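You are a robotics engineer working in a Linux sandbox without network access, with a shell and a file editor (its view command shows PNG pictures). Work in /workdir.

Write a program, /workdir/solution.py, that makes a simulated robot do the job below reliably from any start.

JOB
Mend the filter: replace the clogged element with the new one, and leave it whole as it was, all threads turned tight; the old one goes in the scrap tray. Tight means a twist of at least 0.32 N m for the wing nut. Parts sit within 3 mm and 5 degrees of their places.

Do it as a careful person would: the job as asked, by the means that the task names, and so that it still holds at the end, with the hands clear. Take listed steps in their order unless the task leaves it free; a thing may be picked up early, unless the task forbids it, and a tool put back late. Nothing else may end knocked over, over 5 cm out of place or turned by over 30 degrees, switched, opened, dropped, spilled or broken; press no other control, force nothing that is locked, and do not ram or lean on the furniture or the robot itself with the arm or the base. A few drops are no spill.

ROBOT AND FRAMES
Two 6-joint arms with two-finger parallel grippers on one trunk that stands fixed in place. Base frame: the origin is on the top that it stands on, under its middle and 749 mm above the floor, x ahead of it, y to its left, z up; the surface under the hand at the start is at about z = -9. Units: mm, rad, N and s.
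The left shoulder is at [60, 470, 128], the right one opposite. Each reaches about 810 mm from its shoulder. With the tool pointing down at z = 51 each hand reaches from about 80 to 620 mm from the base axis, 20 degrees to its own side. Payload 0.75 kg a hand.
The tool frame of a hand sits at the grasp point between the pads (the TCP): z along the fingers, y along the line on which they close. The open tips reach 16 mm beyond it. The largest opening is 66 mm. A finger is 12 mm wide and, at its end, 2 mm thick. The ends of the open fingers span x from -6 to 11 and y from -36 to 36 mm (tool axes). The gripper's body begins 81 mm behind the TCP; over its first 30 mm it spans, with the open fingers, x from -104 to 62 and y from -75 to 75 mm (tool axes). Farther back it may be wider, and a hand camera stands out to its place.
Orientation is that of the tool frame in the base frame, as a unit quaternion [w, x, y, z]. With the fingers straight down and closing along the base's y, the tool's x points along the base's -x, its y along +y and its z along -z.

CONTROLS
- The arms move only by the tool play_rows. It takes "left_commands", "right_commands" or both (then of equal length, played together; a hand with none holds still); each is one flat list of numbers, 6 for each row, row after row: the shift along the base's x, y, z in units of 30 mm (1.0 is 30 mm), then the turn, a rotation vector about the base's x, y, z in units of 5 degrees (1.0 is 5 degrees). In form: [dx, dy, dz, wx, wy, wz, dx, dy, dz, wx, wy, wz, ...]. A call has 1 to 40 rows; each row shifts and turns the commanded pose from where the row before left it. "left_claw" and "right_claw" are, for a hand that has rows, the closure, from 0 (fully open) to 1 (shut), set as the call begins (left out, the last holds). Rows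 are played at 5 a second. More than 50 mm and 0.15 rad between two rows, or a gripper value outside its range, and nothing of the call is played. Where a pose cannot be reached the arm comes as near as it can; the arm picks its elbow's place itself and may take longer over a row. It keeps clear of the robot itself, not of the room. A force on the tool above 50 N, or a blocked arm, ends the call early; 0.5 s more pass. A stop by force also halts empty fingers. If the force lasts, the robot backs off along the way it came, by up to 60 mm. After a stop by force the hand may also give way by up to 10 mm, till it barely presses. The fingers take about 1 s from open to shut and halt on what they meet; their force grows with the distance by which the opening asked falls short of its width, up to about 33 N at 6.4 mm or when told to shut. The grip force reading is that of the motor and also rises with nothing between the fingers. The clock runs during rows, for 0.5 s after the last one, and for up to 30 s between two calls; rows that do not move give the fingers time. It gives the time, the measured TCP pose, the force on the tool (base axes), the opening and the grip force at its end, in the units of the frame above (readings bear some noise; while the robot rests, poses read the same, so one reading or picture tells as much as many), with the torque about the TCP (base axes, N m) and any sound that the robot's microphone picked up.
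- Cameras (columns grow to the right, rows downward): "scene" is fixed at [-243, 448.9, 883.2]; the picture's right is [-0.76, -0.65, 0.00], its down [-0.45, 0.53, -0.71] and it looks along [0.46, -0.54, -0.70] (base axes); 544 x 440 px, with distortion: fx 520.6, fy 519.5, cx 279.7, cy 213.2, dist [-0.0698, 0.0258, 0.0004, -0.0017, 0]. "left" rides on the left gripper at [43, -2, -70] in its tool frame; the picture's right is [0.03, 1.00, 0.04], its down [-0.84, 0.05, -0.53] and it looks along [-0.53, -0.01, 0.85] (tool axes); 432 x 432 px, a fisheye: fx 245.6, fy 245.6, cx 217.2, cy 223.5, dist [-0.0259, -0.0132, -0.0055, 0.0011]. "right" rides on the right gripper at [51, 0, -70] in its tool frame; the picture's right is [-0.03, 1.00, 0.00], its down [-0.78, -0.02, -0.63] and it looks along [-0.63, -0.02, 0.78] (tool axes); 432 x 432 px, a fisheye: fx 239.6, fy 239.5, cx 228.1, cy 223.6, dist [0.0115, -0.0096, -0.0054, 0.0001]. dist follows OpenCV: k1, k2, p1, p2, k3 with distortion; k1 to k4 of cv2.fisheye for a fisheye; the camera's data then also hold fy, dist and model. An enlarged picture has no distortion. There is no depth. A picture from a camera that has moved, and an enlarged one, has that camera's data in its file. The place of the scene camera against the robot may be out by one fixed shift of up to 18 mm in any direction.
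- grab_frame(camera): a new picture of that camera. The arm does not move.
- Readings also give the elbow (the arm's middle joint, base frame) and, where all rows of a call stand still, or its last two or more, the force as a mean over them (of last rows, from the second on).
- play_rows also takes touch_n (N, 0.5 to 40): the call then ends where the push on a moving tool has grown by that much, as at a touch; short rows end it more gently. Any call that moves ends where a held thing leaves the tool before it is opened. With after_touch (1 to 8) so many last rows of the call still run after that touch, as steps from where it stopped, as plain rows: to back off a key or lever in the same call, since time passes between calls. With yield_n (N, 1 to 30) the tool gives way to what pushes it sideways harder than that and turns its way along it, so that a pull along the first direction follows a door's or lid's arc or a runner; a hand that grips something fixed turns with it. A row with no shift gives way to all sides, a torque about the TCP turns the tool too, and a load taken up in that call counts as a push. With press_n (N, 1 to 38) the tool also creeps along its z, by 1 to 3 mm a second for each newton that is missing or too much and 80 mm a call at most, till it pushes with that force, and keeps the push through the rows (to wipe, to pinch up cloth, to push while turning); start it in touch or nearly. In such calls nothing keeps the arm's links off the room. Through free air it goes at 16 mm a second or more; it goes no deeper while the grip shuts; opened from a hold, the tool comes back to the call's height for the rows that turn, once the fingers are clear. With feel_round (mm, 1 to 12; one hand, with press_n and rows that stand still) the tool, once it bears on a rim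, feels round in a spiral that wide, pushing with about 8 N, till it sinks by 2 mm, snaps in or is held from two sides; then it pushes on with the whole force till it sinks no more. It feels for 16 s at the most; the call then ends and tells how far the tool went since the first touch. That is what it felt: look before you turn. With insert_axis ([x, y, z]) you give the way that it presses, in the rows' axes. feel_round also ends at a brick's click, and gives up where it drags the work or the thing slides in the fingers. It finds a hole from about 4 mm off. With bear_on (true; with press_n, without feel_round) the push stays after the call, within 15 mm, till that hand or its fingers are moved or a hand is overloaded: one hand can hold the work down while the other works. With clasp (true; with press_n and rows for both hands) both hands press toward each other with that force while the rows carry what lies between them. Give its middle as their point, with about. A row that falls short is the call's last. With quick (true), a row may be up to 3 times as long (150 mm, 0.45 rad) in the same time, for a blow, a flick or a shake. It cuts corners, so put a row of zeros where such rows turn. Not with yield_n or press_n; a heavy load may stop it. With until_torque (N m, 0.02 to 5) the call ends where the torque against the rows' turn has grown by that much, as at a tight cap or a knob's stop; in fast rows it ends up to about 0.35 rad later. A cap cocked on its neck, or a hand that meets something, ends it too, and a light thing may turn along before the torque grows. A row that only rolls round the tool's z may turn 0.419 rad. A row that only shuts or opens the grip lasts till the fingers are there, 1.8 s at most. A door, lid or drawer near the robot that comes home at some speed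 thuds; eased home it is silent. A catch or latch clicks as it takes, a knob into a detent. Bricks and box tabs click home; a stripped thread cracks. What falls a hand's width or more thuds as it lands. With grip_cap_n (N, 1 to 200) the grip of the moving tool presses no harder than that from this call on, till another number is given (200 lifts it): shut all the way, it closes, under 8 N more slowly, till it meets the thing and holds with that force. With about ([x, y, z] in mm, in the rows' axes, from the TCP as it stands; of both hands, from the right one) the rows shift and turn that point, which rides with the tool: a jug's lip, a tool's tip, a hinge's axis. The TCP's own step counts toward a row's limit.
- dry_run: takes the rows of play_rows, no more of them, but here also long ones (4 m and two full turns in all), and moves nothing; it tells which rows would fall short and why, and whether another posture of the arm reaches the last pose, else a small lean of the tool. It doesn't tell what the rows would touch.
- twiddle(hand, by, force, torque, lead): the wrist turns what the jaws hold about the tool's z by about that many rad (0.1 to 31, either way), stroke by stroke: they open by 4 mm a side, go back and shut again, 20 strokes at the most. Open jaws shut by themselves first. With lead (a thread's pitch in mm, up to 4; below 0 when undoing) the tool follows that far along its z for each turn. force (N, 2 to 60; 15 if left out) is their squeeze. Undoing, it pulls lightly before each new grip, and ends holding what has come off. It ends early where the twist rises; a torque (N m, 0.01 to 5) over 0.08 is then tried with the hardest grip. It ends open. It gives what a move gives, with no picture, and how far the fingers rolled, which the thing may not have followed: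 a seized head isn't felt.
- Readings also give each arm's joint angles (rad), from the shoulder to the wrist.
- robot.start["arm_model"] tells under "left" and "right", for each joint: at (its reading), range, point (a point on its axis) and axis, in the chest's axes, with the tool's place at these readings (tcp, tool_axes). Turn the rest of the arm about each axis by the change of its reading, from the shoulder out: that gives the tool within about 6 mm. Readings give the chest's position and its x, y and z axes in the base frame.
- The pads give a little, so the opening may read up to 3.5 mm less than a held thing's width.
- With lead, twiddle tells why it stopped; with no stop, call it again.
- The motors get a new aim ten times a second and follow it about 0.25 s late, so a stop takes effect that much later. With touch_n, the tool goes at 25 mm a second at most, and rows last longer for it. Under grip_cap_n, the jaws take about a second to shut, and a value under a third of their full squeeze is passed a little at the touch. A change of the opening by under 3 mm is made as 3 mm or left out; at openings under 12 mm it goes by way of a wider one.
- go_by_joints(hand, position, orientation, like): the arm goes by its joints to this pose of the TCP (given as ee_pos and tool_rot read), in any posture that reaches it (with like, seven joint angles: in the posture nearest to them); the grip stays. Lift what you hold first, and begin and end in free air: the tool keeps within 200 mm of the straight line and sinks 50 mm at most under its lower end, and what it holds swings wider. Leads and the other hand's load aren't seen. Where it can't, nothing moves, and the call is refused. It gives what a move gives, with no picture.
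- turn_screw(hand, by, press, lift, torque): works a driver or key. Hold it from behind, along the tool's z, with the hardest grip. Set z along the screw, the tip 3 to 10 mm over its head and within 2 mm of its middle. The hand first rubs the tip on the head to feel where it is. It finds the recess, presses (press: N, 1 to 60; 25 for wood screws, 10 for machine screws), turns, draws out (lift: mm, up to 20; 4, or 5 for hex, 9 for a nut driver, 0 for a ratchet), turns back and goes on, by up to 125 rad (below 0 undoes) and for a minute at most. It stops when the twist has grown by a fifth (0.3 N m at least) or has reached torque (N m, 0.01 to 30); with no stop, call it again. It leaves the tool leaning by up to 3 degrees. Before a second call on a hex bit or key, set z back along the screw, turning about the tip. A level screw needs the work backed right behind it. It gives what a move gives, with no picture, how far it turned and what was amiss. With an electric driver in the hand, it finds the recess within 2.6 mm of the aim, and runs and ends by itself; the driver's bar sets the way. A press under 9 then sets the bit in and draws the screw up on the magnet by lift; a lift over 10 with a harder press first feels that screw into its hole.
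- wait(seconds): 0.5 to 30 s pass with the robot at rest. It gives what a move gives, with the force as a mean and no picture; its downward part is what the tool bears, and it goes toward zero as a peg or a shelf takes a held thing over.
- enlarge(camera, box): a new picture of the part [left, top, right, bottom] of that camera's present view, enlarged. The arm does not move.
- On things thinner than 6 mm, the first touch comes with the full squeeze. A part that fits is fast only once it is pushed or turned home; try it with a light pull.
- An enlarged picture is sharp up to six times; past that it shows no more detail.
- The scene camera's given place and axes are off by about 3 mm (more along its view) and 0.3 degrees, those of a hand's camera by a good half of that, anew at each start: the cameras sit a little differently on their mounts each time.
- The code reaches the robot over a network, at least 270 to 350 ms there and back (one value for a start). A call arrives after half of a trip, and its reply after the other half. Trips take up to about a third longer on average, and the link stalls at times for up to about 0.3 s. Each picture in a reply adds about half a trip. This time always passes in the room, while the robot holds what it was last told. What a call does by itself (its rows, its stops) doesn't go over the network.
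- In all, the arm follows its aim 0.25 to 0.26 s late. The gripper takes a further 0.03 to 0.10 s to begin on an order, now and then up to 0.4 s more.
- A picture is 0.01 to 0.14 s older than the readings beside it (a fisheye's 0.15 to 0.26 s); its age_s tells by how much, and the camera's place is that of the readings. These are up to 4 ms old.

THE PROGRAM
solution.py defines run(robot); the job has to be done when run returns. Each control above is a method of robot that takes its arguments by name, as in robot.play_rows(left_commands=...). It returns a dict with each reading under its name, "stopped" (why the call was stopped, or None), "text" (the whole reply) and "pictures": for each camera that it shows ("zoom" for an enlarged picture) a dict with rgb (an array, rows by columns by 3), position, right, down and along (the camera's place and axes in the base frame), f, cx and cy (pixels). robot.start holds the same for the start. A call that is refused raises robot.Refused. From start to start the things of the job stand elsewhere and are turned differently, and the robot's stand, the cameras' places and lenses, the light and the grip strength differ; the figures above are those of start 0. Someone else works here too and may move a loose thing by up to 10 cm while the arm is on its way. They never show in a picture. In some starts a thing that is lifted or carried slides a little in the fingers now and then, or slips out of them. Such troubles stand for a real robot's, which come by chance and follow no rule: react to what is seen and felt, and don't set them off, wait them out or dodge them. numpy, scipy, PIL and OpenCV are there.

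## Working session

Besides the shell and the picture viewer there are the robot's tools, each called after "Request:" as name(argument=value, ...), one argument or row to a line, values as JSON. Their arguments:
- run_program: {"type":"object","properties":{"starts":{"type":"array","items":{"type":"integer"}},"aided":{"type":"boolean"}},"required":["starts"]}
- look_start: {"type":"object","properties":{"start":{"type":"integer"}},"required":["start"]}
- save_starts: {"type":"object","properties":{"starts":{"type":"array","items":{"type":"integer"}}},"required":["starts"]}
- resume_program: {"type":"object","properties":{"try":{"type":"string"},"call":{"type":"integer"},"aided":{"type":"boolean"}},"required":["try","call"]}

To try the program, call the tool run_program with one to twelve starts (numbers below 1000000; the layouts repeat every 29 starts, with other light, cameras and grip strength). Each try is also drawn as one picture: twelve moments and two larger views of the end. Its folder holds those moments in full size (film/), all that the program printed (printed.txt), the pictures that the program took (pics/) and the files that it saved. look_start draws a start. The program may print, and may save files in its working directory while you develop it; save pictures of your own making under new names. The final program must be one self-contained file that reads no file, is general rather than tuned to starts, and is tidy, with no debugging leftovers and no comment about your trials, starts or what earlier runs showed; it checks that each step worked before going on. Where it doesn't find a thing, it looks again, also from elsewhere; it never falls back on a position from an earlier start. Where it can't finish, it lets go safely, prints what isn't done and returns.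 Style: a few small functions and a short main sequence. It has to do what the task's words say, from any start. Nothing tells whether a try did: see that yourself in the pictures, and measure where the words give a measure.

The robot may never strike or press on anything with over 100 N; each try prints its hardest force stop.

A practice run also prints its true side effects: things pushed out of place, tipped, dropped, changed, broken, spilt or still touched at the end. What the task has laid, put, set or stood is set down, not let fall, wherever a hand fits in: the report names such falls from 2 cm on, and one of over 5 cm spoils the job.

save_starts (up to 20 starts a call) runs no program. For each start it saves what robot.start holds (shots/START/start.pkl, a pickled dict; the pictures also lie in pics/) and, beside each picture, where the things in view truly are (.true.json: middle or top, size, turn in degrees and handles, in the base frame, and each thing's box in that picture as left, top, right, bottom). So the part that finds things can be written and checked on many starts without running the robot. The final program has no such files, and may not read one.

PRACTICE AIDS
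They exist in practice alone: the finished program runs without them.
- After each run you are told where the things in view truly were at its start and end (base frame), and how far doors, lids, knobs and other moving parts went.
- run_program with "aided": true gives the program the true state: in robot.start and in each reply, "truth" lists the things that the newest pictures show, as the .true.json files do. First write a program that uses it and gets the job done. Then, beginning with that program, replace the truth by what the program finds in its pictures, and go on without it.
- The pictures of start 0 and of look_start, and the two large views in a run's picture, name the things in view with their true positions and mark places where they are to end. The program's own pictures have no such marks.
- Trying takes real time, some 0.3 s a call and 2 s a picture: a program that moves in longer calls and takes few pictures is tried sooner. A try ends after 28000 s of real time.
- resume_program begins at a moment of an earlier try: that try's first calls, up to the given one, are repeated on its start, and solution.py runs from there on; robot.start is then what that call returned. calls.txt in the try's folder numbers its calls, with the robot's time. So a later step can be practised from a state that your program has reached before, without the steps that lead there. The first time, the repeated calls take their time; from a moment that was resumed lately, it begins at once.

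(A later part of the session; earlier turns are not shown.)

```bash
cd /workdir && sed -n 1,420p solution.py
```

```text
"""Replaces the clogged element of the diesel filter.

Things are found by fitting their outlines to the pictures of the hand cameras, and both arms are first
calibrated on the filter itself. The main sequence is STEPS, at the end. Lengths are in mm, angles in rad.
"""
import contextlib
import itertools
from functools import partial

import cv2
import numpy as np
from scipy import ndimage
from scipy.optimize import least_squares
from scipy.spatial import ConvexHull
from scipy.spatial.transform import Rotation

X, Y, Z = np.eye(3)


class Trouble(Exception):
    """A step did not work."""


# ---------------------------------------------------------------- poses

def rot(vector):
    return Rotation.from_rotvec(vector).as_matrix()


def rotvec(matrix):
    return Rotation.from_matrix(matrix).as_rotvec()


def pose(place=(0, 0, 0), axes=np.eye(3)):
    result = np.eye(4)
    result[:3, :3], result[:3, 3] = axes, place
    return result


def axes_pose(place, axes):
    """The pose with the given, slightly rounded, x, y and z axes."""
    return pose(place, Rotation.from_matrix(np.transpose(axes)).as_matrix())


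def turn(vector):
    return pose(axes=rot(vector))


def step_pose(step):
    return pose(step[:3], rot(step[3:6]))


def step_of(change):
    return np.r_[change[:3, 3], rotvec(change[:3, :3])]


def raised(frame, height):
    return pose(Z * height) @ frame


def heading(vector):
    return np.arctan2(vector[1], vector[0])


def level(frame):
    return pose(frame[:3, 3], rot(Z * heading(frame[:, 0])))


def apply(frame, points):
    return np.asarray(points) @ frame[:3, :3].T + frame[:3, 3]


def norm(vectors):
    return np.linalg.norm(vectors, axis=-1)


def across(points, point):
    """Level distances."""
    return norm((points - point)[..., :2])


def unit(vectors):
    return vectors / np.maximum(norm(vectors), 1e-9)[..., None]


def wrap(angle, period=2 * np.pi):
    return (angle + period / 2) % period - period / 2


inv = np.linalg.inv


# ---------------------------------------------------------------- pictures

class View:
    """A picture with its lens and the pose of its camera."""

    def __init__(self, picture, gains=1.0):
        self.lens = picture
        self.image = cv2.GaussianBlur(np.asarray(picture["rgb"], np.float32), (0, 0), 0.7) * np.float32(gains)
        self.camera = axes_pose(picture["position"], [picture[k] for k in ("right", "down", "along")])

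    def project(self, points):
        lens, local = self.lens, apply(inv(self.camera), points)
        flat = local[..., :2] / np.maximum(local[..., 2:], 1e-3)
        radius = np.maximum(norm(flat), 1e-9)[..., None]
        if lens.get("model") == "fisheye":
            angle = np.arctan(radius)
            flat = flat / radius * angle * np.polyval([*lens["dist"][::-1], 1], np.minimum(angle, 1.1) ** 2)
        elif "dist" in lens:
            flat = flat * np.polyval([lens["dist"][1], lens["dist"][0], 1], np.minimum(radius, 1) ** 2)
        return flat * [lens["f"], lens.get("fy", lens["f"])] + [lens["cx"], lens["cy"]]

    def sample(self, pixels):
        """The colours at these pixels; NaN outside the picture."""
        at = [pixels[..., 1], pixels[..., 0]]
        return np.stack([ndimage.map_coordinates(self.image[..., c], at, order=1, cval=np.nan) for c in range(3)], -1)

    def tinge(self, points, tint):
        """How strongly the picture has this tint at these points, whatever its brightness; 0 outside it."""
        colours = self.sample(self.project(points))
        return np.nan_to_num(colours @ tint / (colours.mean(-1) + 20))


def edge_offsets(view, pixels, normals, tints, reach):
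    """For each pixel: how far along its normal the likeliest edge lies, and how clear that is (0 to 1)."""
    steps = np.arange(-2 * reach - 2, 2 * reach + 2.1, 0.5)
    line = pixels[:, None] + steps[:, None] * normals[:, None]
    beside = (normals[:, ::-1] * [1, -1])[:, None]
    colours = np.mean([view.sample(line + k * beside) for k in (-1.5, 0, 1.5)], 0)
    fall = np.nan_to_num(colours[:, :-4] - colours[:, 4:])
    signal = np.where(tints.any(1)[:, None], np.einsum("nkc,nc->nk", fall, tints), norm(fall) / 2)
    before, middle, after = signal[:, :-2], signal[:, 1:-1], signal[:, 2:]
    peaks = (middle > before) & (middle >= after) & (middle > 2)
    places = steps[3:-3] + 0.25 * (after - before) / np.maximum(2 * middle - before - after, 1e-6) * peaks
    best = np.argmax(peaks * np.sqrt(np.abs(middle)) * np.exp(-0.5 * (places / reach) ** 2), 1)
    best = np.arange(len(best)), best
    return places[best], peaks[best] * np.clip((middle[best] - 2) / 5, 0, 1)


def fit(view, outline, guess, slack, reach=4.0):
    """Slides an outline from its guessed pose onto the edges of the picture.

    slack: how far the guess may be off along and about its own axes; reach: how far to seek edges.
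    Returns the pose and the share of the outline that shows there.
    """
    frame, stiffness = guess, np.diag(1 / np.square(slack))
    for stage in range(9):
        points, tangents, tints = outline(apply(inv(frame), view.camera[:3, 3]))
        pixels = view.project(apply(frame, points))
        normals = unit(view.project(apply(frame, points + 0.1 * tangents)) - pixels)[:, ::-1] * [-1, 1]
        slopes = np.transpose([((view.project(apply(frame @ step_pose(step), points)) - pixels) * normals).sum(1)
                               for step in np.eye(6) * 1e-4]) / 1e-4
        width = max(1.5, reach * np.median(norm(slopes[:, :3])) * 0.65 ** stage)
        offsets, clear = edge_offsets(view, pixels, normals, tints, width)
        step = np.zeros(6)
        for _ in range(5):
            weights = clear / (1 + ((offsets - slopes @ step) / (0.7 * width)) ** 2) ** 2 / (0.5 * width) ** 2
            pull = slopes.T @ (weights * offsets) - stiffness @ step_of(inv(guess) @ frame)
            step = np.linalg.solve(slopes.T * weights @ slopes + stiffness, pull)
        frame = frame @ step_pose(step)
    return frame, np.mean(clear * (np.abs(offsets - slopes @ step) < 1.2))


def scores(view, outline, frames, gap=3.0):
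    """How well (-1 to 1) the colours on both sides of the outline suit each of these neighbouring poses."""
    edge = outline(apply(inv(frames[len(frames) // 2]), view.camera[:3, 3]))
    points, tangents, tints = edge[:, ::1 + edge.shape[1] // 90]
    outward = gap * np.cross(tangents, Z)
    inner, outer = (view.sample(view.project(side @ frames[:, :3, :3].transpose(0, 2, 1) + frames[:, None, :3, 3]))
                    for side in (points - outward, points + outward))
    contrast = np.nan_to_num(((inner - outer) * tints).sum(-1))
    return np.mean(contrast / (np.abs(contrast) + 8), 1)


def likeliest(view, outline, frames, count, apart, gap=3.0):
    """So many of the poses that score best, no two of them close together."""
    if count and len(frames):
        marks = scores(view, outline, frames, gap)
        for _ in range(min(count, len(frames))):
            best = frames[marks.argmax()]
            marks[norm((frames - best)[:, :3, 3]) < apart] = -1
            yield best


def clearest(fits):
    return max(fits, key=lambda result: result[1])


def grid(reach, spacing):
    """Level offsets within a circle."""
    line = np.arange(-(reach // spacing), reach // spacing + 1) * spacing
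    offsets = np.array(list(itertools.product(line, line, [0.0])))
    return offsets[norm(offsets) <= reach]


def shifted(frame, offsets):
    frames = np.tile(frame, (len(offsets), 1, 1))
    frames[:, :3, 3] += offsets
    return frames


# ---------------------------------------------------------------- outlines
# An outline maps the place of the eye to edge points, their tangents (the thing lies on their left)
# and tints: the mix of red, green and blue in which the thing exceeds what lies beside it.

ANY, BRIGHT, DARK, BROWN = (0, 0, 0), (0.2, 0.2, 0.2), (-0.3, -0.3, -0.3), (0.8, -0.15, -0.65)
NOT_GREEN, BLUE, BRASS, AMBER = (0.5, -1, 0.5), (-0.3, -0.7, 1), (0.7, 0.1, -0.6), (0.9, -0.3, -0.5)


def edges(starts, ends, tint):
    return np.array([(starts + ends) / 2, unit(ends - starts), np.broadcast_to(tint, starts.shape)])


def path(corners, tint, spacing=3.0):
    sides = [np.linspace(a, b, 2 + int(norm(np.subtract(b, a)) / spacing)) for a, b in zip(corners, corners[1:])]
    return np.hstack([edges(side[:-1], side[1:], tint) for side in sides])


def circle(radius, height, tint, count=72, centre=(0, 0)):
    angles = np.linspace(0, 2 * np.pi, count + 1)
    points = np.c_[radius * np.cos(angles), radius * np.sin(angles), 0 * angles] + [*centre, height]
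    return edges(points[:-1], points[1:], tint)


def hull(frame, radius, *heights, count=12):
    """Points round an upright cylinder."""
    return apply(frame, np.vstack([circle(radius, height, ANY, count)[0] for height in heights]))


def facing(rim, eye):
    """Which of the walls under a level rim the eye sees."""
    return ((eye - rim[0]) * np.cross(rim[1], Z)).sum(1) > 0


def silhouette(rim, depth, eye):
    """The outline of an upright prism: its top rim, or its foot where the wall shows."""
    rim[0, facing(rim, eye), 2] -= depth
    return rim


def unhidden(outline, eye, radius, top):
    """The part of an outline that a cylinder round the z axis does not hide."""
    points, sight = outline[0], eye - outline[0]
    nearest = -(points * sight)[:, :2].sum(1) / np.maximum(norm(sight[:, :2]) ** 2, 1e-9)
    nearest = np.clip(nearest, 0, np.maximum((top - points[:, 2]) / sight[:, 2], 0))
    return outline[:, norm((points + sight * nearest[:, None])[:, :2]) > radius]


def base_outline(eye, hidden=(31, 134)):
    """The plate, its bolts and the seat, at nominal size; the origin is on the table under the stud."""
    plate = path([(75, 55, 5), (-75, 55, 5), (-75, -55, 5), (75, -55, 5), (75, 55, 5)], NOT_GREEN)
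    hexagon = [(6.24 * np.cos(a), 6.24 * np.sin(a), 12.1) for a in np.arange(7) * np.pi / 3]
    tops = [path(np.add(hexagon, (x, y, 0)), BRIGHT, 4) for x in (-63.1, 63.1) for y in (-43.1, 43.1)]
    return unhidden(np.hstack([silhouette(plate, 3.4, eye), circle(34.3, 35.7, BRIGHT, 36), *tops]), eye, *hidden)


def filter_outline(eye):
    return np.hstack([base_outline(eye), silhouette(circle(29, 128.9, BLUE, 120), 8.9, eye)])


def scaled(outline, scale):
    return lambda eye: outline(eye / scale) * np.array([scale, 1, 1])[:, None, None]


def fingers_outline(width):
    finger = np.add([(12.2, 10.46, -4.1), (8.3, 1.5, 15.75), (8.3, -0.05, 15.75), (-1.5, -0.16, 15.5),
                     (-17.85, 4.42, -29.1)], Y * width / 2)
    both = np.hstack([path(finger, DARK, 1), path(finger[::-1] * [1, -1, 1], DARK, 1)])
    return lambda eye: both


def cover_rim(eye):
    return silhouette(circle(29, 8.9, BLUE, 120), 8.9, eye)


def cover_outline(eye):
    """The hole's mouth, high on the dome, tells an upright cover from an overturned one."""
    return np.hstack([cover_rim(eye), circle(5.1, 13, DARK, 120)])


WING = np.array([(7.7, 14.4), (12.15, 23.45), (13.95, 24.2), (19.5, 24.45), (21.2, 21.7), (21.8, 15.4)])


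def wing_outline(eye, way):
    side, half_turn = np.insert(WING, 1, -1.85, 1), np.array([way, way, 1])
    seen = np.flatnonzero(((eye * half_turn - side[1:]) * np.cross(np.diff(side, axis=0), Y)).sum(1) > 0)
    side = side[seen.min(initial=2):seen.max(initial=2) + 2]
    return path(np.vstack([side, side[::-1] * [1, -1, 1]]) * half_turn, BROWN, 1.5)


def nut_outline(eye):
    foot = near_half(circle(9.4, 0, BROWN, 36), eye)
    return np.hstack([circle(7.1, 13.4, BRASS, 36), circle(4.35, 13.4, np.negative(BRASS), 24),
                      foot[:, np.abs(foot[0, :, 1]) > 3], wing_outline(eye, 1), wing_outline(eye, -1)])


def flanks(eye, low, high, tint, radius):
    """The two upright edges of a cylinder."""
    bearing, half = np.arctan2(eye[1], eye[0]), np.arccos(min(radius / max(norm(eye[:2]), 1), 0.99))
    left, right = (rot(Z * (bearing + angle)) @ X * radius for angle in (-half, half))
    return np.hstack([path([left + Z * high, left + Z * low], tint), path([right + Z * low, right + Z * high], tint)])


def near_half(rim, eye):
    return rim[:, facing(rim, eye)]


def ring_outline(eye):
    return np.hstack([silhouette(circle(29, 25.3, AMBER, 120), 25.3, eye), flanks(eye, 2, 23, AMBER, 29),
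                      near_half(circle(25.3, 25.3, np.negative(AMBER)), eye)])


def element_outline(eye, rim, pleats):
    top = circle(29, 56.7, rim, 90)
    top[2, facing(top, eye)] = BRIGHT
    return np.hstack([top, circle(26.25, 57.8, pleats, 48), circle(11, 57.8, np.negative(pleats), 30),
                      circle(5.15, 54.7, DARK, 16), near_half(circle(29, 1.3, ANY, 90), eye),
                      flanks(eye, 8, 46, ANY, 28.5)])


def old_outline(eye):
    return element_outline(eye, ANY, DARK)


def new_outline(eye):
    return element_outline(eye, BRIGHT, BRASS)


def cover_underside(eye):
    return np.hstack([silhouette(circle(29, 14, BLUE, 120), 8.9, eye), circle(5.1, 12.5, DARK, 60),
                      circle(7.1, 14.5, DARK, 60)])


def side_outline(eye, pieces, tint):
    """The outline of convex pieces, each given by its corners."""
    def shadow(points):
        local = (points - eye) @ rot(unit(np.cross(Z, eye)) * np.arccos(unit(eye)[2]))
        return local / local[:, 2:]

    hulls = [ConvexHull(shadow(piece)[:, :2]) for piece in pieces]
    edge = np.hstack([path(piece[[*h.vertices, h.vertices[0]]], tint, 2) for piece, h in zip(pieces, hulls)])
    return edge[:, np.all([(shadow(edge[0]) @ h.equations.T).max(1) > -1e-6 for h in hulls], 0)]


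def nut_side(eye):
    wing = np.array([(x, y, z) for x, z in [(6.2, 11), *WING[1:], (12.4, 4.8), (8, 4.2)] for y in (-1.8, 1.8)])
    hub = np.vstack([hull(pose(), 9.3, 0, count=24), hull(pose(), 7, 13.2, count=24)])
    return side_outline(eye, [hub, wing, wing * [-1, 1, 1]], BROWN)


def cover_side(eye):
    return side_outline(eye, [hull(pose(), 28.9, 0, 9.4, count=48)], BLUE)


def ring_side(eye):
    return side_outline(eye, [hull(pose(), 28.9, 0, 25.4, count=48)], AMBER)


def element_side(eye):
    """The stripe tells the top from the foot."""
    stripe = np.hstack([circle(28.3, 43, DARK, 120), circle(28.3, 45.3, BRIGHT, 120)])
    return np.hstack([side_outline(eye, [hull(pose(), 28.8, 0.3, 57.5, count=48)], AMBER), near_half(stripe, eye)])


def lying(outline, pivot, height=29.0, angle=np.pi / 2, spin=0.0):
    """A side outline for the thing toppled toward -x, with this point of its axis so high over the origin."""
    body = pose(Z * height, rot(-Y * angle)) @ pose(-Z * pivot, rot(Z * spin))

    def turned(eye):
        points, tangents, tints = outline(apply(inv(body), eye))
        return np.array([apply(body, points), tangents @ body[:3, :3].T, tints])
    return turned


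# ---------------------------------------------------------------- arms

DOWN = np.diag([-1.0, 1.0, -1.0])
TIP = 16.0
LINK_WEIGHTS = 7.8, 7.4, 6.9  # N: upper arm, forearm and hand
SAG = np.array([0, 3.6, 0, 2.2, 0, 0, 0]) / 1000  # how far each joint gives under 1 N m
FRICTION = np.array([5.2, 9, 0, 6.5, 0.7, 1, 4.5]) / 1000  # how far each joint trails its aim
HAND_BOXES = np.array([[(-104, -75, -230), (70, 75, -81)], [(-25, -55, -81), (20, 55, TIP)],
                       [(30, -25, -100), (70, 25, -55)]])
MAST = np.vstack([hull(pose(), 52, 15, 45), hull(pose(), 27, *range(70, 700, 30))])
TRUNK = np.vstack([MAST, *(hull(pose((60, y, 0)), 115, 20, 50, 80, count=30) for y in (-470, 470))])


def clearance(tool, points):
    """How far the hand keeps off these points; below 0 if they lie inside it."""
    local = apply(inv(tool), points)[:, None]
    outside = np.maximum(HAND_BOXES[:, 0] - local, local - HAND_BOXES[:, 1])
    return np.min(norm(np.maximum(outside, 0)) + np.minimum(outside.max(-1), 0))


class Arm:
    """One arm, driven in true poses: it corrects for its joints' offsets, sag and friction."""

    def __init__(self, robot, side):
        self.robot, self.side = robot, side
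        self.model = {key: np.array(value) for key, value in robot.start["arm_model"][side].items()}
        self.chest = pose(robot.start["chest position"])
        self.shoulder = apply(self.chest, self.model["point"][1])
        self.home = self.shoulder * [1, 0.75, 0] + [190, 0, 330]
        self.sense = np.sign(self.model["axis"][6] @ self.model["tool_axes"][2])
        self.errors = np.zeros(14)
        self.part = None
        self.bias = np.zeros(7)
        self.note(robot.start)
        self.aim = self.joints
        self.hold_still()
        first = View(robot.start["pictures"][side])
        self.mount = inv(self.tool) @ first.camera
        fingers = np.vstack([grid(5, 0.5) + (12, y, -25) for y in (-50, 50)])
        grey = np.nanmedian(first.sample(first.project(apply(self.tool, fingers))), 0) + 5
        self.gains = np.clip(grey.mean() / grey, 0.8, 1.25)

    def chain(self, joints):
        """The tool's pose, and a point on each joint's axis and that axis."""
        frames = [self.chest]
```

```bash
cd /workdir && cp solution.py /tmp/final_candidate.py && rm -rf /tmp/src034 && cp -r src /tmp/src034 && sed -n 420,860p solution.py
```

```text
        frames = [self.chest]
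        for point, axes in zip(self.model["point"], rot(self.model["axis"] * (joints - self.model["at"])[:, None])):
            frames.append(frames[-1] @ pose(point - axes @ point, axes))
        points = np.array([apply(f, p) for f, p in zip(frames, self.model["point"])])
        axes = np.array([f[:3, :3] @ a for f, a in zip(frames, self.model["axis"])])
        return frames[-1] @ axes_pose(self.model["tcp"], self.model["tool_axes"]), points, axes

    def load(self, joints):
        """The torque of the arm's own weight on each joint."""
        tool, points, axes = self.chain(joints)
        middles = points[[1, 3]].mean(0), points[[3, 5]].mean(0), apply(tool, (-10, 0, -130))
        return sum((np.cross(middle - points, -Z * weight) * axes).sum(1) * (np.arange(7) <= last) / 1000
                   for middle, weight, last in zip(middles, LINK_WEIGHTS, (1, 3, 6)))

    def bend(self, joints):
        """By how much the joints truly stand off these readings."""
        return self.errors[:7] + self.errors[7:] * self.load(joints)

    def true_pose(self, joints):
        return self.chain(joints + self.bend(joints))[0]

    @property
    def tool(self):
        return self.true_pose(self.joints)

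    def solve(self, target, joints):
        """The joint angles near the given ones that put the chain's tool at the target."""
        for _ in range(30):
            tool, points, axes = self.chain(joints)
            miss = np.r_[target[:3, 3] - tool[:3, 3], 200 * rotvec(target[:3, :3] @ tool[:3, :3].T)]
            if norm(miss) < 0.01:
                return joints
            step = np.linalg.lstsq(np.c_[np.cross(axes, tool[:3, 3] - points), 200 * axes].T, miss, rcond=1e-6)[0]
            joints = joints + step * min(1, 0.3 / np.abs(step).max())
        raise Trouble(f"the {self.side} arm does not reach {target[:3, 3].round()}")

    def note(self, reply):
        w, x, y, z = reply[self.side + "_tool_rot"]
        read = pose(reply[self.side + "_ee_pos"], Rotation.from_quat([x, y, z, w]).as_matrix())
        self.joints = self.solve(read, np.array(reply[self.side + "_joint angles"]))
        self.width = reply[self.side + "_width"]
        self.push = reply[self.side + "_contact_force"][2]
        self.twist = reply[self.side + "_ft_torque"][2]
        self.reply = reply

    def hold_still(self):
        """Commands the present pose outright, so that the rows that follow start from a known command."""
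        aim = self.joints - SAG * self.load(self.joints)
        tool = self.chain(aim)[0]
        orientation = np.roll(Rotation.from_matrix(tool[:3, :3]).as_quat(), 1)
        with contextlib.suppress(self.robot.Refused):
            self.note(self.robot.go_by_joints(hand=self.side, position=tool[:3, 3].tolist(),
                                              orientation=orientation.tolist(), like=aim.tolist()))
            self.aim = aim

    def play(self, aims, **options):
        """Sends the motors through these joint angles, one to a row, and checks that the arm has followed."""
        rows, goals = [], []
        for before, after in zip([self.aim, *aims], aims):
            a, b = self.chain(before)[0], self.chain(after)[0]
            row = np.r_[(b - a)[:3, 3] / 30, np.degrees(rotvec(b[:3, :3] @ a[:3, :3].T)) / 5]
            count = 1 + int(max(norm(row[:3]), norm(row[3:])) / 1.65)
            rows += [row / count] * count
            goals += list(np.linspace(before, after, count + 1)[1:])
        for first in range(0, len(rows), 40):
            commands = {self.side + "_commands": np.ravel(rows[first:first + 40]).tolist()}
            self.note(self.robot.play_rows(**commands, **options))
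            self.aim = goals[first:first + 40][-1]
            reason = self.reply["stopped"]
            if reason or np.abs(self.aim - self.joints)[:6].max() > 0.09:
                self.aim = self.joints
                self.hold_still()
                raise Trouble(reason or f"the {self.side} arm did not follow")

    def roll_to(self, target):
        """How far the wrist has to turn for this pose."""
        return self.sense * (wrap(self.solve(target, self.joints)[6] - self.errors[6]) - self.joints[6])

    def course(self, target, pace):
        """The joint readings along the straight way to a pose, and the share of the way at each."""
        start, roll = self.tool, self.roll_to(target)
        shift, swing = (target - start)[:3, 3], rotvec(target[:3, :3] @ rot(-Z * roll) @ start[:3, :3].T)
        count = 1 + int(1.5 * max(norm(shift), 200 * norm(swing + roll * target[:3, 2])) / pace)
        parts, course = np.polyval([-2, 3, 0, 0], np.linspace(0, 1, count + 1)), [self.joints]
        for part in parts[1:]:
            axes = rot(part * swing) @ start[:3, :3] @ rot(Z * part * roll)
            true = self.solve(pose(start[:3, 3] + part * shift, axes), course[-1])
            course.append(true - self.bend(true - self.bend(true)))
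        return np.clip(course, *self.model["range"].T), parts

    def move(self, target, pace=26.0, free=True):
        """Moves the tool to a pose, leading each joint by its friction; learns from moves in free air."""
        course, parts = self.course(target, pace)
        rates = np.diff(course, axis=0) / np.diff(parts)[:, None]
        leads = np.sign(rates) * (np.abs(rates) > 0.0012) * FRICTION
        aims = [joints + self.bias + lead - SAG * self.load(joints) for joints, lead in zip(course[1:], leads)]
        self.play(aims + aims[-1:] * 2)
        if free:
            self.bias = np.clip(self.bias + 0.4 * (course[-1] - self.joints), -0.012, 0.012)

    def settle(self, target, within=0.5, height=1.0, pace=26.0):
        """Moves to a pose in free air and corrects till the tool is about that close to it."""
        for leeway in np.linspace(1, 2, 12):
            miss = norm((target - self.tool)[:3, 3] / [within, within, height])
            swing = norm(rotvec(target[:3, :3] @ self.tool[:3, :3].T))
            if max(miss, 50 * swing / within) < leeway:
                return
            self.move(target, pace)

    def lower(self, target, beyond=0.0):
        """Goes down to a pose or beyond it in short steps, till something bears the tool; returns the way left."""
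        pushes, lead, left = [3.0], 0.0, (self.tool - target)[2, 3]
        while left > 1 - beyond and lead < 8:
            before, wanted = left, max(left - np.clip(left / 3, 2.5, 6), -beyond)
            self.move(raised(target, wanted - lead), 5, free=False)
            left = (self.tool - target)[2, 3]
            if left < before - 1:
                pushes.append(self.push)
            elif self.push > np.percentile(pushes, 30) + 7:
                break
            lead = max(0, lead + 0.4 * (left - wanted))
        return left

    def rise(self, height, pace=8.0):
        """Moves straight up; returns how far the tool followed."""
        before = self.tool
        self.move(raised(before, height), pace, free=False)
        return (self.tool - before)[2, 3]

    def roll(self, angle, pace=0.14):
        """Turns the wrist alone, clockwise from above; a push or pull on the tool stays."""
        aims = np.linspace(self.aim, self.aim + self.sense * angle * np.eye(7)[6], 2 + int(abs(angle) / pace))
        self.play([*aims[1:], aims[-1]])

    def claw(self, closure, squeeze=200):
        self.play([self.aim] * 3, grip_cap_n=squeeze, **{self.side + "_claw": closure})

    def hand(self, place, yaw=0.0, lean=0.0):
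        """The pose with the fingers down, turned by yaw from the arm's heading and leaning outward."""
        return pose(place, rot(Z * (heading(place - self.shoulder) + yaw)) @ rot(-Y * lean) @ DOWN)

    def reaches(self, tool):
        """Whether the arm takes this pose clear of the trunk, with both its elbow and its wrist still bent."""
        wrist = apply(tool, (0, 0, -200)) - self.shoulder
        forearm = rot(unit(np.cross(Z, wrist)) * np.arccos(min(norm(wrist) / 606, 1))) @ unit(wrist)
        return (norm(wrist) < 588 and norm(wrist[:2]) > 130 and forearm @ tool[:3, 2] < np.cos(0.33)
                and clearance(tool, TRUNK) > 3)

    def look(self, points=None):
        """A picture of the hand's camera, enlarged onto these points if any are given."""
        if points is None:
            view = View(self.robot.grab_frame(camera=self.side)["pictures"][self.side], self.gains)
        else:
            whole = View(self.robot.start["pictures"][self.side])
            whole.camera = self.tool @ self.mount
            pixels, size = whole.project(points), len(whole.image)
            half = np.clip(np.ptp(pixels, axis=0).max() / 2, 36, 150)
            middle = np.clip((pixels.min(0) + pixels.max(0)) / 2, half, size - half)
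            box = np.r_[middle - half, middle + half].astype(int).tolist()
            view = View(self.robot.enlarge(camera=self.side, box=box)["pictures"]["zoom"], self.gains)
        view.camera = self.tool @ self.mount
        return view


# ---------------------------------------------------------------- finding the filter, calibrating on it


def rest(arm, yaw=0.0):
    """Takes the hand up and out of the way, where it looks over the table."""
    arm.move(arm.hand(arm.home, yaw))


def measure_mount(arm):
    """Corrects the camera's place on the hand by where it shows the fingers."""
    for yaw in (0, 0.6, -0.6):
        rest(arm, yaw)
        view = arm.look(hull(arm.tool, 40, -10, TIP))
        seen, share = fit(view, fingers_outline(arm.width), arm.tool, [2.5] * 3 + [0.003] * 3)
        if share > 0.6:
            arm.mount = inv(seen) @ view.camera
            return
    raise Trouble(f"the {arm.side} camera does not show the fingers")


def spot_filter(view, guess, reach):
    """The likeliest pose of the whole filter near a guess, as fit returns it."""
    yaws, found = np.array([pose(-120 * Z, rot(Z * yaw)) for yaw in np.arange(-20, 20) * np.pi / 40]), []
    for cover in likeliest(view, cover_rim, shifted(raised(guess, 120), grid(reach, 3.5)), 1 + reach // 80, 40):
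        cover = fit(view, cover_rim, cover, [20, 20, 10, 0.01, 0.01, 0.01])[0]
        bases = np.vstack([cover @ turn(lean) @ yaws for lean in grid(0.16, 0.025)])
        base = bases[scores(view, base_outline, bases).argmax()]
        found.append(fit(view, filter_outline, base, [20, 20, 30, 0.05, 0.05, 0.2]))
    return clearest(found)


def calibrate(arms, sightings, base):
    """Fits the arms' errors to their sightings of the filter; returns its pose, its scale and the misfit."""
    def unpack(values):
        for arm, errors in zip(arms, values[5:].reshape(2, 14)):
            arm.errors = errors
        return pose(values[:3]) @ base @ turn(Z * values[3]), 1 + values[4]

    def misfits(values):
        frame, scale = unpack(values)
        cameras = [step_of(inv(arm.true_pose(joints) @ arm.mount) @ frame @ pose(seen[:3, 3] * scale, seen[:3, :3]))
                   for arm, joints, seen in sightings]
        return np.r_[np.ravel(np.divide(cameras, [0.3] * 3 + [0.0013] * 3)), values / spread]

    joint_spread = [0.02, 0.015, 1, 0.03, 0.06, 0.06, 0.06, 1, 0.002, 1, 0.008, 0.01, 0.01, 0.01]
    spread = np.array([30, 30, 15, 0.2, 0.1] + joint_spread * 2)
    result = least_squares(misfits, np.zeros(33), x_scale=spread, loss="soft_l1", f_scale=2, max_nfev=25)
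    return *unpack(result.x), np.percentile(np.abs(result.fun), 85)


def viewpoint(arm, place, yaw=0.0, lean=0.0):
    """A pose of the hand at this place; farther back and leaning if the arm is too short, and clear of the mast."""
    outward = unit((place - arm.shoulder) * [1, 1, 0])
    for ahead in range(0, 100, 5):
        tools = (arm.hand(place + X * ahead - outward * 130 * more, yaw * (1 - 0.7 * more), lean + more)
                 for more in np.linspace(0, 0.9, 31))
        tool = next(filter(arm.reaches, tools), None)
        if tool is not None and clearance(tool, MAST) > 15:
            return tool
    raise Trouble(f"the {arm.side} arm does not reach {np.round(place)}")


VIEWPOINTS = (((-10, 0, 250), 0, 0), ((-30, 45, 225), -0.7, 0), ((-90, 0, 225), 0, 0.35),
              ((-30, -45, 225), 0.7, 0), ((5, 0, 210), 0.3, 0), ((-5, 0, 205), -0.3, 0))


def sight_filter(arm, base):
    """Looks at the filter from several sides; returns the joints and the camera's pose against it for each."""
    sightings, guess = [], base
    for offset, yaw, lean in VIEWPOINTS:
        place = base[:3, 3] + arm.hand(base[:3, 3])[:3, :3] @ DOWN @ offset
        arm.settle(viewpoint(arm, place, yaw, lean), 3, 6)
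        view = arm.look(np.vstack([hull(guess, 95, 0, 0), hull(guess, 40, 130, 130)]))
        seen, share = spot_filter(view, guess, 60)
        if share > 0.55:
            sightings.append((arm, arm.joints, inv(seen) @ view.camera))
            guess = pose(seen[:3, 3], base[:3, :3])
    arm.move(raised(arm.tool, 10))
    rest(arm)
    return sightings


def find_filter(robot, arms):
    """Roughly where the filter stands, from the first pictures or else from new ones."""
    def views():
        yield from (View(robot.start["pictures"][name]) for name in ("right", "left", "scene"))
        for arm, yaw in itertools.product(arms, (0, 0.5, -0.5)):
            rest(arm, yaw)
            yield arm.look()

    for view in views():
        seen, share = spot_filter(view, pose(250 * X), 330)
        if share > 0.65:
            eye = view.camera[:3, 3]
            place = eye + (seen[:3, 3] - eye) * eye[2] / (eye[2] - seen[2, 3])
            return pose(place, rot(Z * np.arctan2(seen[1, 0], seen[0, 0])))
    raise Trouble("the filter was not found")


def survey(robot):
    """Calibrates both arms; returns them, the filter's pose and its size against the nominal one."""
    arms = [Arm(robot, side) for side in ("left", "right")]
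    for arm in arms:
        measure_mount(arm)
    base = find_filter(robot, arms)
    for allowed in (2, 3, 5):
        left, right = (sight_filter(arm, base) for arm in arms)
        base, scale, misfit = calibrate(arms, left + right, base)
        if misfit < allowed and min(len(left), len(right)) >= 3:
            return arms, base, scale
    raise Trouble("the filter could not be measured")


# ---------------------------------------------------------------- the things on the bench

STUD_TOP, THREAD_TOP = 147.0, 140.6

# The ways in which each part can rest, by its tilt in degrees: its outline, radius and height, the height
# at which the fingertips hold it, its width between them, and whether it is round from above.
WAYS = {
    "wing nut": {0: (nut_outline, 22, 24, 2, 18, False),
                 50: (lying(nut_side, 2, 8.6, 0.87), 26, 36, 4, 18, False),
                 102: (lying(nut_side, 14, 6.4, 1.78, np.pi / 2), 22, 19, 1, 43, False)},
    "cover": {0: (cover_outline, 29, 14, 2, 58, True), 90: (lying(cover_side, 4.7), 29, 58, 25, 58, False),
              180: (cover_underside, 29, 14, 5, 58, True)},
    "sight ring": {0: (ring_outline, 29, 26, 5, 58, True), 90: (lying(ring_side, 13), 32, 58, 25, 58, False)},
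    "old element": {0: (old_outline, 29, 58, 34, 58, True), 90: (lying(element_side, 29), 41, 58, 25, 58, False)},
    "new element": {0: (new_outline, 29, 58, 34, 58, True), 90: (lying(element_side, 29), 41, 58, 25, 58, False)},
}


class Part:
    """A loose part. Its frame is level and lies under its middle."""

    def __init__(self, name, tint, seat, scale):
        self.name, self.tint, self.scale = name, tint, scale
        self.frame, self.seat, self.held = seat, seat, None
        self.lies(0)

    def lies(self, tilt):
        """Takes the part to rest at this tilt; a toppled nut also rocks toward either side."""
        outline, *sizes, self.round = WAYS[self.name][tilt]
        self.tilt, self.outline = tilt, scaled(outline, self.scale)
        self.radius, self.height, self.hold, self.span = np.multiply(sizes, self.scale)
        self.rocks = self.name == "wing nut" and tilt > 0


class Bench:
    """The arms, the filter's pose and size, and where its parts were last seen."""

    def __init__(self, arms, base, scale):
        self.arms = sorted(arms, key=lambda arm: norm(arm.shoulder - base[:3, 3]))
        self.base, self.scale = base, scale
        self.stud_top = base[2, 3] + STUD_TOP * scale
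        self.parts = [Part(name, tint, raised(base, height * scale), scale) for name, tint, height
                      in zip(WAYS, (BRASS, BLUE, AMBER, DARK, AMBER), (132.6, 120, 94, 36, 36))]
        self.nut, self.cover, self.ring, self.old, self.new = self.parts

    def obstacles(self, site):
        """Points on the trunk, the stud and the parts, except on what stands at the site of the work."""
        posts = [(self.base, 5, STUD_TOP * self.scale)] + [(p.frame, p.radius, p.height) for p in self.parts]
        return np.vstack([TRUNK] + [hull(frame, radius, *np.arange(top, 0, -30))
                                    for frame, radius, top in posts if norm((frame - site)[:2, 3]) > 20])

    def on_stud(self, frame):
        return norm((frame - self.base)[:2, 3]) < 25

    def table(self, height=0.0):
        """A square grid of points over the table, 5 mm apart."""
        x, y = np.mgrid[-100:600:5, -850:850:5]
        return np.dstack([x, y, np.full(x.shape, self.base[2, 3] + height)])


def match(view, part, frames):
    """The likeliest pose of a part, at or near one of these, and the share of its outline that shows there."""
    return clearest(fit(view, part.outline, guess, [2, 2, 2, 0.1 if part.rocks else 0.01, 0.01, 0.2], 1.5)
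                    for guess in likeliest(view, part.outline, frames, 4, 2.8, 1.5))


def poses_near(part, guess, reach, heights, swing):
    frames = shifted(guess, np.vstack([grid(reach, max(reach / 8, 1)) + Z * z for z in heights]))
    return frames if part.round else np.vstack([frames @ turn(Z * yaw) for yaw in np.arange(-swing, swing, 0.13)])


def sight(arm, part, guess, reach, heights=(-3, 0, 3)):
    """Looks for a part close to a guess, as match."""
    view = arm.look(hull(guess, part.radius + reach + 5, min(heights), max(heights) + part.height))
    fits = [match(view, part, frames) for frames in (guess[None], poses_near(part, guess, reach, heights, 1.6))]
    return clearest(fits)


def see(arm, part, reach):
    """Measures anew where a part is."""
    frame, share = sight(arm, part, part.frame, reach)
    if share < 0.5:
        raise Trouble(f"the {part.name} is not where it was expected")
    part.frame = level(frame)


def overviews(bench, arm):
    """Pictures of the table all round the arm's resting place."""
    take_turn(bench, arm)
    for yaw in np.array([0, 1, -1, 2, -2]) * -np.sign(arm.shoulder[1]):
        travel(bench, arm, arm.hand(arm.home, yaw))
        yield arm.look()


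def candidates(bench, part, view):
    """The places that look most like the upright part, then like a patch of its colour, those in the open first."""
    def places(least, most):
        return shifted(pose(), table[(least < bare) & (bare < most) & (across(table, view.camera[:3, 3]) < 400)])

    table = bench.table()
    bare = ndimage.uniform_filter(bare_in(view, table) * 1.0, 35)
    patch = np.hstack([circle(share * part.span, part.height / 2, part.tint, 24) for share in (0.4, 0.65)])
    yield from likeliest(view, part.outline, places(0.1, 2), 2 * part.round, 50, 4)
    for frames in (places(0.5, 2), places(0.1, 0.5)):
        yield from likeliest(view, lambda eye: patch, frames, 3, 50, 0.37 * part.span)


def recognise(arm, part, guess, reach):
    """Looks for a part near a guess, however it may lie; returns as match, and its tilt."""
    view, fits, marks = arm.look(hull(guess, 45 + reach, 0, 50)), [], []
    for tilt in reversed(WAYS[part.name]):
        part.lies(tilt)
        for yaw in np.arange(1 if part.round else 6) * np.pi / 3:
            frame, share = match(view, part, poses_near(part, guess @ turn(Z * yaw), reach, [0], 0.53))
            fits.append((frame, share, tilt))
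            marks.append(share - 0.25 * part.rocks)  # seen aslant, an upright nut has a toppled one's silhouette
    return fits[np.argmax(marks)]


def search(bench, part):
    """Looks over the table till the part is seen alike from two places."""
    part.lies(0)
    first = "left" if part.frame[1, 3] > 100 else "right"
    for arm in sorted(bench.arms, key=lambda arm: arm.side != first):
        for view in overviews(bench, arm):
            for guess in candidates(bench, part, view):
                frame, share, tilt = recognise(arm, part, guess, 0.8 * part.radius)
                if share > 0.62:
                    arm.move(pose(arm.home + 80 * unit((view.camera - frame)[:3, 3] * [1, 1, 0]), arm.tool[:3, :3]))
                    _, again, tilt_again = recognise(arm, part, level(frame), 6)
                    if share + again > 1.3 and tilt_again == tilt:
                        part.frame = level(frame)
                        return part.lies(tilt)
    raise Trouble(f"the {part.name} was not found")


def bare_in(view, table):
    """The points of the table at which the picture shows plain green."""
    shades = ndimage.median_filter(np.log(np.nan_to_num(view.sample(view.project(table))) + 20), (3, 3, 1))
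    plain = ndimage.morphological_gradient(shades, (3, 3, 1)).max(-1) < 0.2
    return plain & (ndimage.median_filter(view.tinge(table, NOT_GREEN), 7) < -0.015)


def free_spot(bench, arm, part, bearing=0.0):
    """A pose on bare table between the arms' plates, with room for the hand: upright, or leaning at a bearing."""
    table = bench.table()
    apart = np.min([across(table, other.frame[:3, 3]) for other in bench.parts if other is not part], 0)
    away, outward = across(table, arm.shoulder), unit((table - arm.shoulder) * [1, 1, 0]) @ rot(-Z * bearing)
    nearest, farthest, overhangs = (240, 370, (30, 95, 160)) if bearing else (210, 460, (0,))
    handy = (apart > 110) & (nearest < away) & (away < farthest) & (np.abs(table[..., 1]) < 520)
    cells = np.moveaxis([table + outward * overhang - table[0, 0] for overhang in overhangs], -1, 0)[:2] / 5
    bare = np.minimum(apart, across(table, part.frame[:3, 3])) < 50
    for view in overviews(bench, arm):
        bare |= bare_in(view, table)
        clear = np.minimum(ndimage.distance_transform_edt(np.pad(bare, 1), 5)[1:-1, 1:-1], apart + 10)
        room = handy * ndimage.map_coordinates(np.minimum(clear, 120), cells, order=1).min(0)
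        if room.max() > 105:
            break
    if room.max() < 65:
        raise Trouble(f"there is no room to lay the {part.name} down")
    return pose(table.reshape(-1, 3)[np.argmax(20 * room - across(table, bench.base[:3, 3]))])


def tray_in(bench, view):
```

```bash
cd /workdir && sed -n 860,1260p solution.py
```

```text
def tray_in(bench, view):
    """The middle of the tray's floor, if the picture shows the whole tray."""
    table = bench.table(28)
    red = (view.tinge(table, NOT_GREEN) > 0.1) & (view.tinge(table, BRASS) > 0.3)
    for border in cv2.findContours(red.astype(np.uint8), cv2.RETR_EXTERNAL, cv2.CHAIN_APPROX_NONE)[0]:
        middle, sides, _ = cv2.minAreaRect(table[border[:, 0, 1], border[:, 0, 0], :2].astype(np.float32))
        if 105 < min(sides) < 175 and 130 < max(sides) < 205:
            return pose([*middle, bench.base[2, 3] + 4])
    return None


def find_tray(bench):
    for arm in sorted(bench.arms, key=lambda arm: arm.side):
        for view in overviews(bench, arm):
            if (tray := tray_in(bench, view)) is not None:
                return tray
    raise Trouble("the scrap tray was not found")


# ---------------------------------------------------------------- picking and placing

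YAWS = np.linspace(-2.4, 2.4, 25)


def crowding(tools, points):
    return max(0, 25 - min(clearance(tool, points) for tool in tools)) / 10


def aloft(bench, tool, below=0.0):
    """The pose straight above at which the fingers, and what hangs this far below them, clear the filter."""
    return raised(tool, max(0, bench.base[2, 3] + 158 * bench.scale + 12 + TIP + below - tool[2, 3]))


def travel(bench, arm, target):
    """Goes up, across, round the mast if that is in the way, and down to a pose."""
    if norm((target - arm.tool)[:2, 3]) > 10 or norm(rotvec(target[:3, :3] @ arm.tool[:3, :3].T)) > 0.2:
        below = arm.part.hold if arm.part else 0
        start, end = aloft(bench, arm.tool, below), aloft(bench, target, below)
        if (start - arm.tool)[2, 3] > 2:
            arm.move(start, 15, free=False)
        between = [arm.true_pose(joints) for joints in arm.course(end, 50)[0]]
        if crowding(between, MAST) > crowding([start, end], MAST) + 0.3:
            detour = between[len(between) // 2]
            detour[:2, 3] = 230 * unit(unit(start[:2, 3]) + unit(end[:2, 3]))
            arm.move(detour)
        arm.move(end)
        if arm.part is None:
            arm.hold_still()
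    arm.move(target, 15)


def take_turn(bench, arm):
    """Sends every other arm out of this one's way."""
    for other in bench.arms:
        if other is not arm and norm(other.tool[:3, 3] - other.home) > 20:
            travel(bench, other, other.hand(other.home))
    return arm


def grip_pose(arm, part, frame, yaw, lean=0.0):
    """Puts the middle of the fingertips on the part, or their lowest corner if it is held at its foot."""
    tips = arm.hand(frame[:3, 3] + Z * part.hold, yaw, lean)
    return tips @ pose((-min(part.span / 12, 3.4) - 7 * lean * (part.hold < 10), 0, -TIP))


def yaws_along(arm, frame):
    """The hand's yaws at which the fingers close along the frame's y axis."""
    yaws = wrap(heading(frame[:, 0]) - heading(frame[:3, 3] - arm.shoulder) + np.array([0, np.pi]))
    return yaws[np.abs(yaws) < 2.8]


def handiest(bench, arm, part, frame, lean, yaws=YAWS):
    """The cost and the yaw of the handiest grip on the part at this place."""
    points, choices = bench.obstacles(frame), [(np.inf, 0.0)]
    for yaw in yaws:
        low = grip_pose(arm, part, frame, yaw, lean)
        high = aloft(bench, low, part.hold)
        if arm.reaches(low) and arm.reaches(high):
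            choices.append((0.3 * abs(yaw) + crowding([low, (low + high) / 2, high], points), yaw))
    return min(choices)


def best_yaw(bench, arm, part, frame, lean, yaws):
    cost, yaw = handiest(bench, arm, part, frame, lean, yaws)
    if cost > 8:
        raise Trouble(f"the {arm.side} hand does not get at the {part.name}")
    return yaw


def plan(bench, part, goal):
    """The arm and the lean that suit both the part's place and the goal."""
    choices = [(lean + sum(handiest(bench, arm, part, frame, lean)[0] for frame in (part.frame, goal)), arm, lean)
               for arm in bench.arms for lean in ([0.0] if part is bench.nut else np.arange(0, 0.9, 0.08))]
    cost, arm, lean = min(choices, key=lambda choice: choice[0])
    if cost > 8:
        raise Trouble(f"no hand gets at the {part.name}")
    return take_turn(bench, arm), lean


def holds(arm, part):
    return arm.part is part and -5 < arm.width - part.span < 4


def seize(arm, part):
    arm.claw(1, 8 if part.rocks else 200)
    arm.part, part.held = part, inv(arm.tool) @ part.frame
    if not holds(arm, part):
        raise Trouble(f"the fingers did not close on the {part.name}")


def check_hold(arm, part):
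    """Measures how the part sits in the fingers, in which it may have slid; returns its pose."""
    if not holds(arm, part):
        raise Trouble(f"the {part.name} has left the fingers")
    view = arm.look(hull(arm.tool @ part.held, part.radius + 10, -5, part.height))
    kept = match(view, part, (arm.tool @ part.held)[None])
    slid = match(view, part, arm.tool @ shifted(part.held, grid(12, 1.2)[:, [0, 2, 1]]))
    frame, share = slid if slid[1] > kept[1] + 0.05 else kept
    if share > 0.45:
        part.held = inv(arm.tool) @ frame
    return arm.tool @ part.held


def pick(bench, arm, part, lean, yaws=YAWS):
    """Looks at the part from close above, lowers the open fingers round it and grips it."""
    over = part.height - part.hold
    for height, reach in ((max(over + 35, 70), 14), (over + 8, 4)):
        yaw = best_yaw(bench, arm, part, part.frame, lean, yaws if part.round else yaws_along(arm, part.frame))
        travel(bench, arm, raised(grip_pose(arm, part, part.frame, yaw, lean), height))
        see(arm, part, reach)
    grip = grip_pose(arm, part, part.frame, yaw, lean)
    arm.settle(raised(grip, over + 6))
    if arm.lower(grip) > 3:
        raise Trouble(f"the fingers did not get round the {part.name}")
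    arm.settle(grip, 0.9, 0.8)
    seize(arm, part)


def upright_over(tool, held, goal):
    """The tool's pose, near the given one, that stands the held part upright at the goal."""
    tool = turn(np.cross((tool @ held)[:3, 2], Z)) @ tool
    return pose((goal - tool @ held)[:3, 3]) @ tool


def bring(bench, arm, part, goal, tool):
    """Carries the held part to above the goal; returns the tool's pose, near the one given, that puts it there."""
    entry, within = (bench.stud_top - goal[2, 3], 0.4) if bench.on_stud(goal) else (50, 1.5)
    travel(bench, arm, raised(upright_over(tool, part.held, goal), entry + 20))
    check_hold(arm, part)
    tool = upright_over(tool, part.held, goal)
    arm.settle(raised(tool, entry + 7), within, 3 * within)
    return tool


def slip_on(bench, arm, part, goal, tool):
    """Lowers the held part over the stud, feeling round for it if the hole misses."""
    offsets = grid(2.6, 1.1)
    for offset in offsets[np.argsort(norm(offsets))]:
        target = pose(offset) @ upright_over(tool, part.held, goal)
        if offset.any():
            arm.rise(4)
            arm.settle(raised(target, (arm.tool - target)[2, 3]))
        arm.lower(target, 6)
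        if check_hold(arm, part)[2, 3] < min(goal[2, 3] + 6, bench.stud_top - 3.5):
            return
    raise Trouble(f"the {part.name} does not go onto the stud")


def let_go(arm, closure=0.0):
    arm.rise(0)
    arm.claw(closure)
    arm.part = None


def place(bench, arm, part, goal, lean, yaws=YAWS):
    """Sets the held part down at the goal and checks that it stands there."""
    yaw = best_yaw(bench, arm, part, goal, lean, yaws)
    tool = bring(bench, arm, part, goal, grip_pose(arm, part, goal, yaw, lean))
    if bench.on_stud(goal):
        slip_on(bench, arm, part, goal, tool)
    elif abs(arm.lower(tool, 15)) > 12:
        raise Trouble(f"the {part.name} did not come down on the table")
    let_go(arm)
    part.frame = level(arm.tool @ part.held)
    arm.rise(part.height - part.hold + 15)
    see(arm, part, 10)


# ---------------------------------------------------------------- the wing nut

HALF_STROKE = 1.6
TIGHT = 0.85  # N m as the motors read it: the 0.32 asked for, plus a margin for the friction of the joints


def hover_over_nut(bench):
    """Brings the nearer hand over the stud; returns it and the yaw round which it has room for a half turn."""
    arm, nut, points = plan(bench, bench.nut, bench.nut.seat)[0], bench.nut, bench.obstacles(bench.base)

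    def cost(middle):
        tools = [grip_pose(arm, nut, nut.seat, middle + yaw) for yaw in np.linspace(-1.7, 1.7, 15)]
        return 0.1 * abs(middle) + np.mean([crowding([tool], points) ** 2 for tool in tools])

    middle = min(np.linspace(-1.2, 1.2, 13), key=cost)
    travel(bench, arm, raised(grip_pose(arm, nut, nut.frame, middle), 35))
    return arm, middle


def grip_nut(bench, arm, near):
    """Turns the open hand to about this yaw, looks at the nut and grips it low on its hub; returns the yaw."""
    nut = bench.nut
    arm.roll(arm.roll_to(arm.hand(arm.tool[:3, 3], near)))
    see(arm, nut, 4)
    off = wrap(yaws_along(arm, nut.frame)[0] - near, np.pi)
    yaw = near + np.sign(off) * max(abs(off) - 0.3, 0)
    yaw -= np.pi * np.sign(yaw) * (abs(yaw) > 2.85)
    gap = (nut.frame - nut.seat)[2, 3]
    arm.settle(raised(grip_pose(arm, nut, nut.frame, yaw), 1 - np.clip(gap, 0, 3)), 0.8, 1.6, 8)
    seize(arm, nut)
    return yaw


def lift_nut(bench, arm):
    """Pulls lightly on the held nut; tells whether it has come off the stud."""
    start = arm.tool
    for height in (4, 6.5, 9, 12):
        arm.move(raised(start, height), 8, free=False)
        if arm.push < -7.5 and (arm.tool - start)[2, 3] < height / 3:
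            return False
    return check_hold(arm, bench.nut)[2, 3] > bench.stud_top - 3


def unscrew(bench):
    """Turns the nut off in half turns; ends holding it."""
    arm, middle = hover_over_nut(bench)
    for _ in range(22):
        arm.roll(grip_nut(bench, arm, middle - HALF_STROKE) - middle - HALF_STROKE)
        if (bench.nut.frame - bench.base)[2, 3] > (THREAD_TOP - 2) * bench.scale and lift_nut(bench, arm):
            return
        let_go(arm, 0.1)
    raise Trouble("the wing nut does not come off")


def turn_down(arm, angle, step):
    """Turns the held nut clockwise, in shorter steps once it resists; tells whether it has come tight."""
    while angle > 0.01:
        arm.roll(min(step, angle))
        angle -= step
        if arm.twist > 0.27:
            step = 0.04
        if arm.twist > TIGHT:
            return True
    return False


def tighten(bench, nut):
    """Turns the nut down the stud in half turns till it is tight on the cover."""
    shift(bench, nut, on_thread)
    arm, middle = hover_over_nut(bench)
    for stroke in range(22):
        yaw = grip_nut(bench, arm, middle + HALF_STROKE)
        wary = stroke < 2 or (nut.frame - nut.seat)[2, 3] < 1.8
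        arm.rise(-3)
        tight = turn_down(arm, yaw - middle + HALF_STROKE, 0.16 if wary else 0.65)
        let_go(arm, 0.1)
        if tight:
            break
    arm.rise(40)
    see(arm, nut, 4)
    if not tight or (nut.frame - nut.seat)[2, 3] > 2.5:
        shift(bench, nut, aside)
        raise Trouble("the wing nut did not come tight on the cover")


# ---------------------------------------------------------------- the job
# A destination gives the pose to which a part still has to go, or None once it is there.

def aside(bench, part):
    return free_spot(bench, bench.arms[0], part) if bench.on_stud(part.frame) else None


def in_tray(bench, part):
    tray = find_tray(bench)
    return tray if norm((tray - part.frame)[:3, 3]) > 40 else None


def on_seat(bench, part):
    return part.seat if norm((part.seat - part.frame)[:3, 3]) > 3.5 else None


def on_thread(bench, part):
    start = raised(bench.base, THREAD_TOP * bench.scale)
    return start if not bench.on_stud(part.frame) or (part.frame - start)[2, 3] > 3 else None


def shift(bench, part, destination):
    """Takes a part to its destination and checks that it is there."""
    if (goal := destination(bench, part)) is None:
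        return
    arm, lean = plan(bench, part, goal)
    if part is bench.nut and bench.on_stud(part.frame):
        unscrew(bench)
    else:
        pick(bench, arm, part, lean)
    place(bench, arm, part, goal, lean)
    if destination(bench, part) is not None:
        raise Trouble(f"the {part.name} did not come to its place")


def tip_up(bench, part):
    """Lays a toppled part where there is room, its top away from the arm, and raises that top."""
    arm, lean = plan(bench, part, part.frame)
    ahead, about = np.sign(arm.shoulder[1]) * np.array([0.8, 0.8 - np.pi])
    spot = free_spot(bench, arm, part, ahead)
    pick(bench, arm, part, lean)
    place(bench, arm, part, spot, lean, [ahead if part.held[0, 0] > 0 else about])
    pick(bench, arm, part, -0.68, [ahead])
    tool = arm.hand(spot[:3, 3], about, np.radians(min(part.tilt, 90)) - 0.68) @ pose(-TIP * Z)
    arm.rise(50)
    arm.move(raised(tool, 55), 15)
    arm.lower(tool)
    let_go(arm)
    arm.rise(60)
    part.lies(90 if part.tilt == 180 else 0)
    part.frame = level(pose(spot[:3, 3], tool[:3, :3]))


def find_upright(bench, part):
    """Finds a part on the table and stands it up if it has toppled."""
    for _ in range(3):
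        search(bench, part)
        if not part.tilt:
            return
        while part.tilt:
            tip_up(bench, part)
    raise Trouble(f"the {part.name} does not stand upright")


def relocate(bench, part):
    """Finds a part again: on the stud, or else anywhere on the table."""
    arm = take_turn(bench, bench.arms[0])
    travel(bench, arm, viewpoint(arm, bench.base[:3, 3] + Z * (STUD_TOP * bench.scale + 60)))
    part.lies(0)
    frame, share = sight(arm, part, part.seat, 4, range(-3, 13, 3))
    if share > 0.6:
        part.frame = level(frame)
    else:
        find_upright(bench, part)


def free_hands(bench):
    """Lets go of a part that is on the stud, sets any other down on the table, and raises the hands."""
    for arm in bench.arms:
        part = arm.part
        if part and holds(arm, part):
            arm.rise(0)
            frame = arm.tool @ part.held
            if not (bench.on_stud(frame) and frame[2, 3] < bench.stud_top - 4):
                lean = np.arccos(min(1, -arm.tool[2, 2]))
                place(bench, arm, part, free_spot(bench, arm, part), lean)
        let_go(arm)
        arm.move(aloft(bench, arm.tool), 15, free=False)


def persist(bench, part, step):
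    """Does a step; after a mishap it frees the hands, finds the part again and starts the step over."""
    for attempt in range(7):
        try:
            if attempt:
                free_hands(bench)
                relocate(bench, part)
            return step(bench, part)
        except Trouble as trouble:
            print(f"Mishap: {trouble}")
    raise Trouble(f"the {part.name} could not be handled")


STEPS = (("find the new element", "new", find_upright),
         ("take off the wing nut", "nut", partial(shift, destination=aside)),
         ("take off the cover", "cover", partial(shift, destination=aside)),
         ("take off the sight ring", "ring", partial(shift, destination=aside)),
         ("put the old element in the tray", "old", partial(shift, destination=in_tray)),
         ("fit the new element", "new", partial(shift, destination=on_seat)),
         ("refit the sight ring", "ring", partial(shift, destination=on_seat)),
         ("refit the cover", "cover", partial(shift, destination=on_seat)),
         ("screw the wing nut on tight", "nut", tighten))


def run(robot):
    to_do = list(STEPS)
    try:
        bench = Bench(*survey(robot))
        try:
            for _, part, step in STEPS:
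                persist(bench, getattr(bench, part), step)
                to_do.pop(0)
        finally:
            free_hands(bench)
            take_turn(bench, None)
    except (Trouble, robot.Refused) as trouble:
        print(f"Stopped: {trouble}")
    print("Not done: " + "; ".join(step[0] for step in to_do) if to_do else "Done")
```

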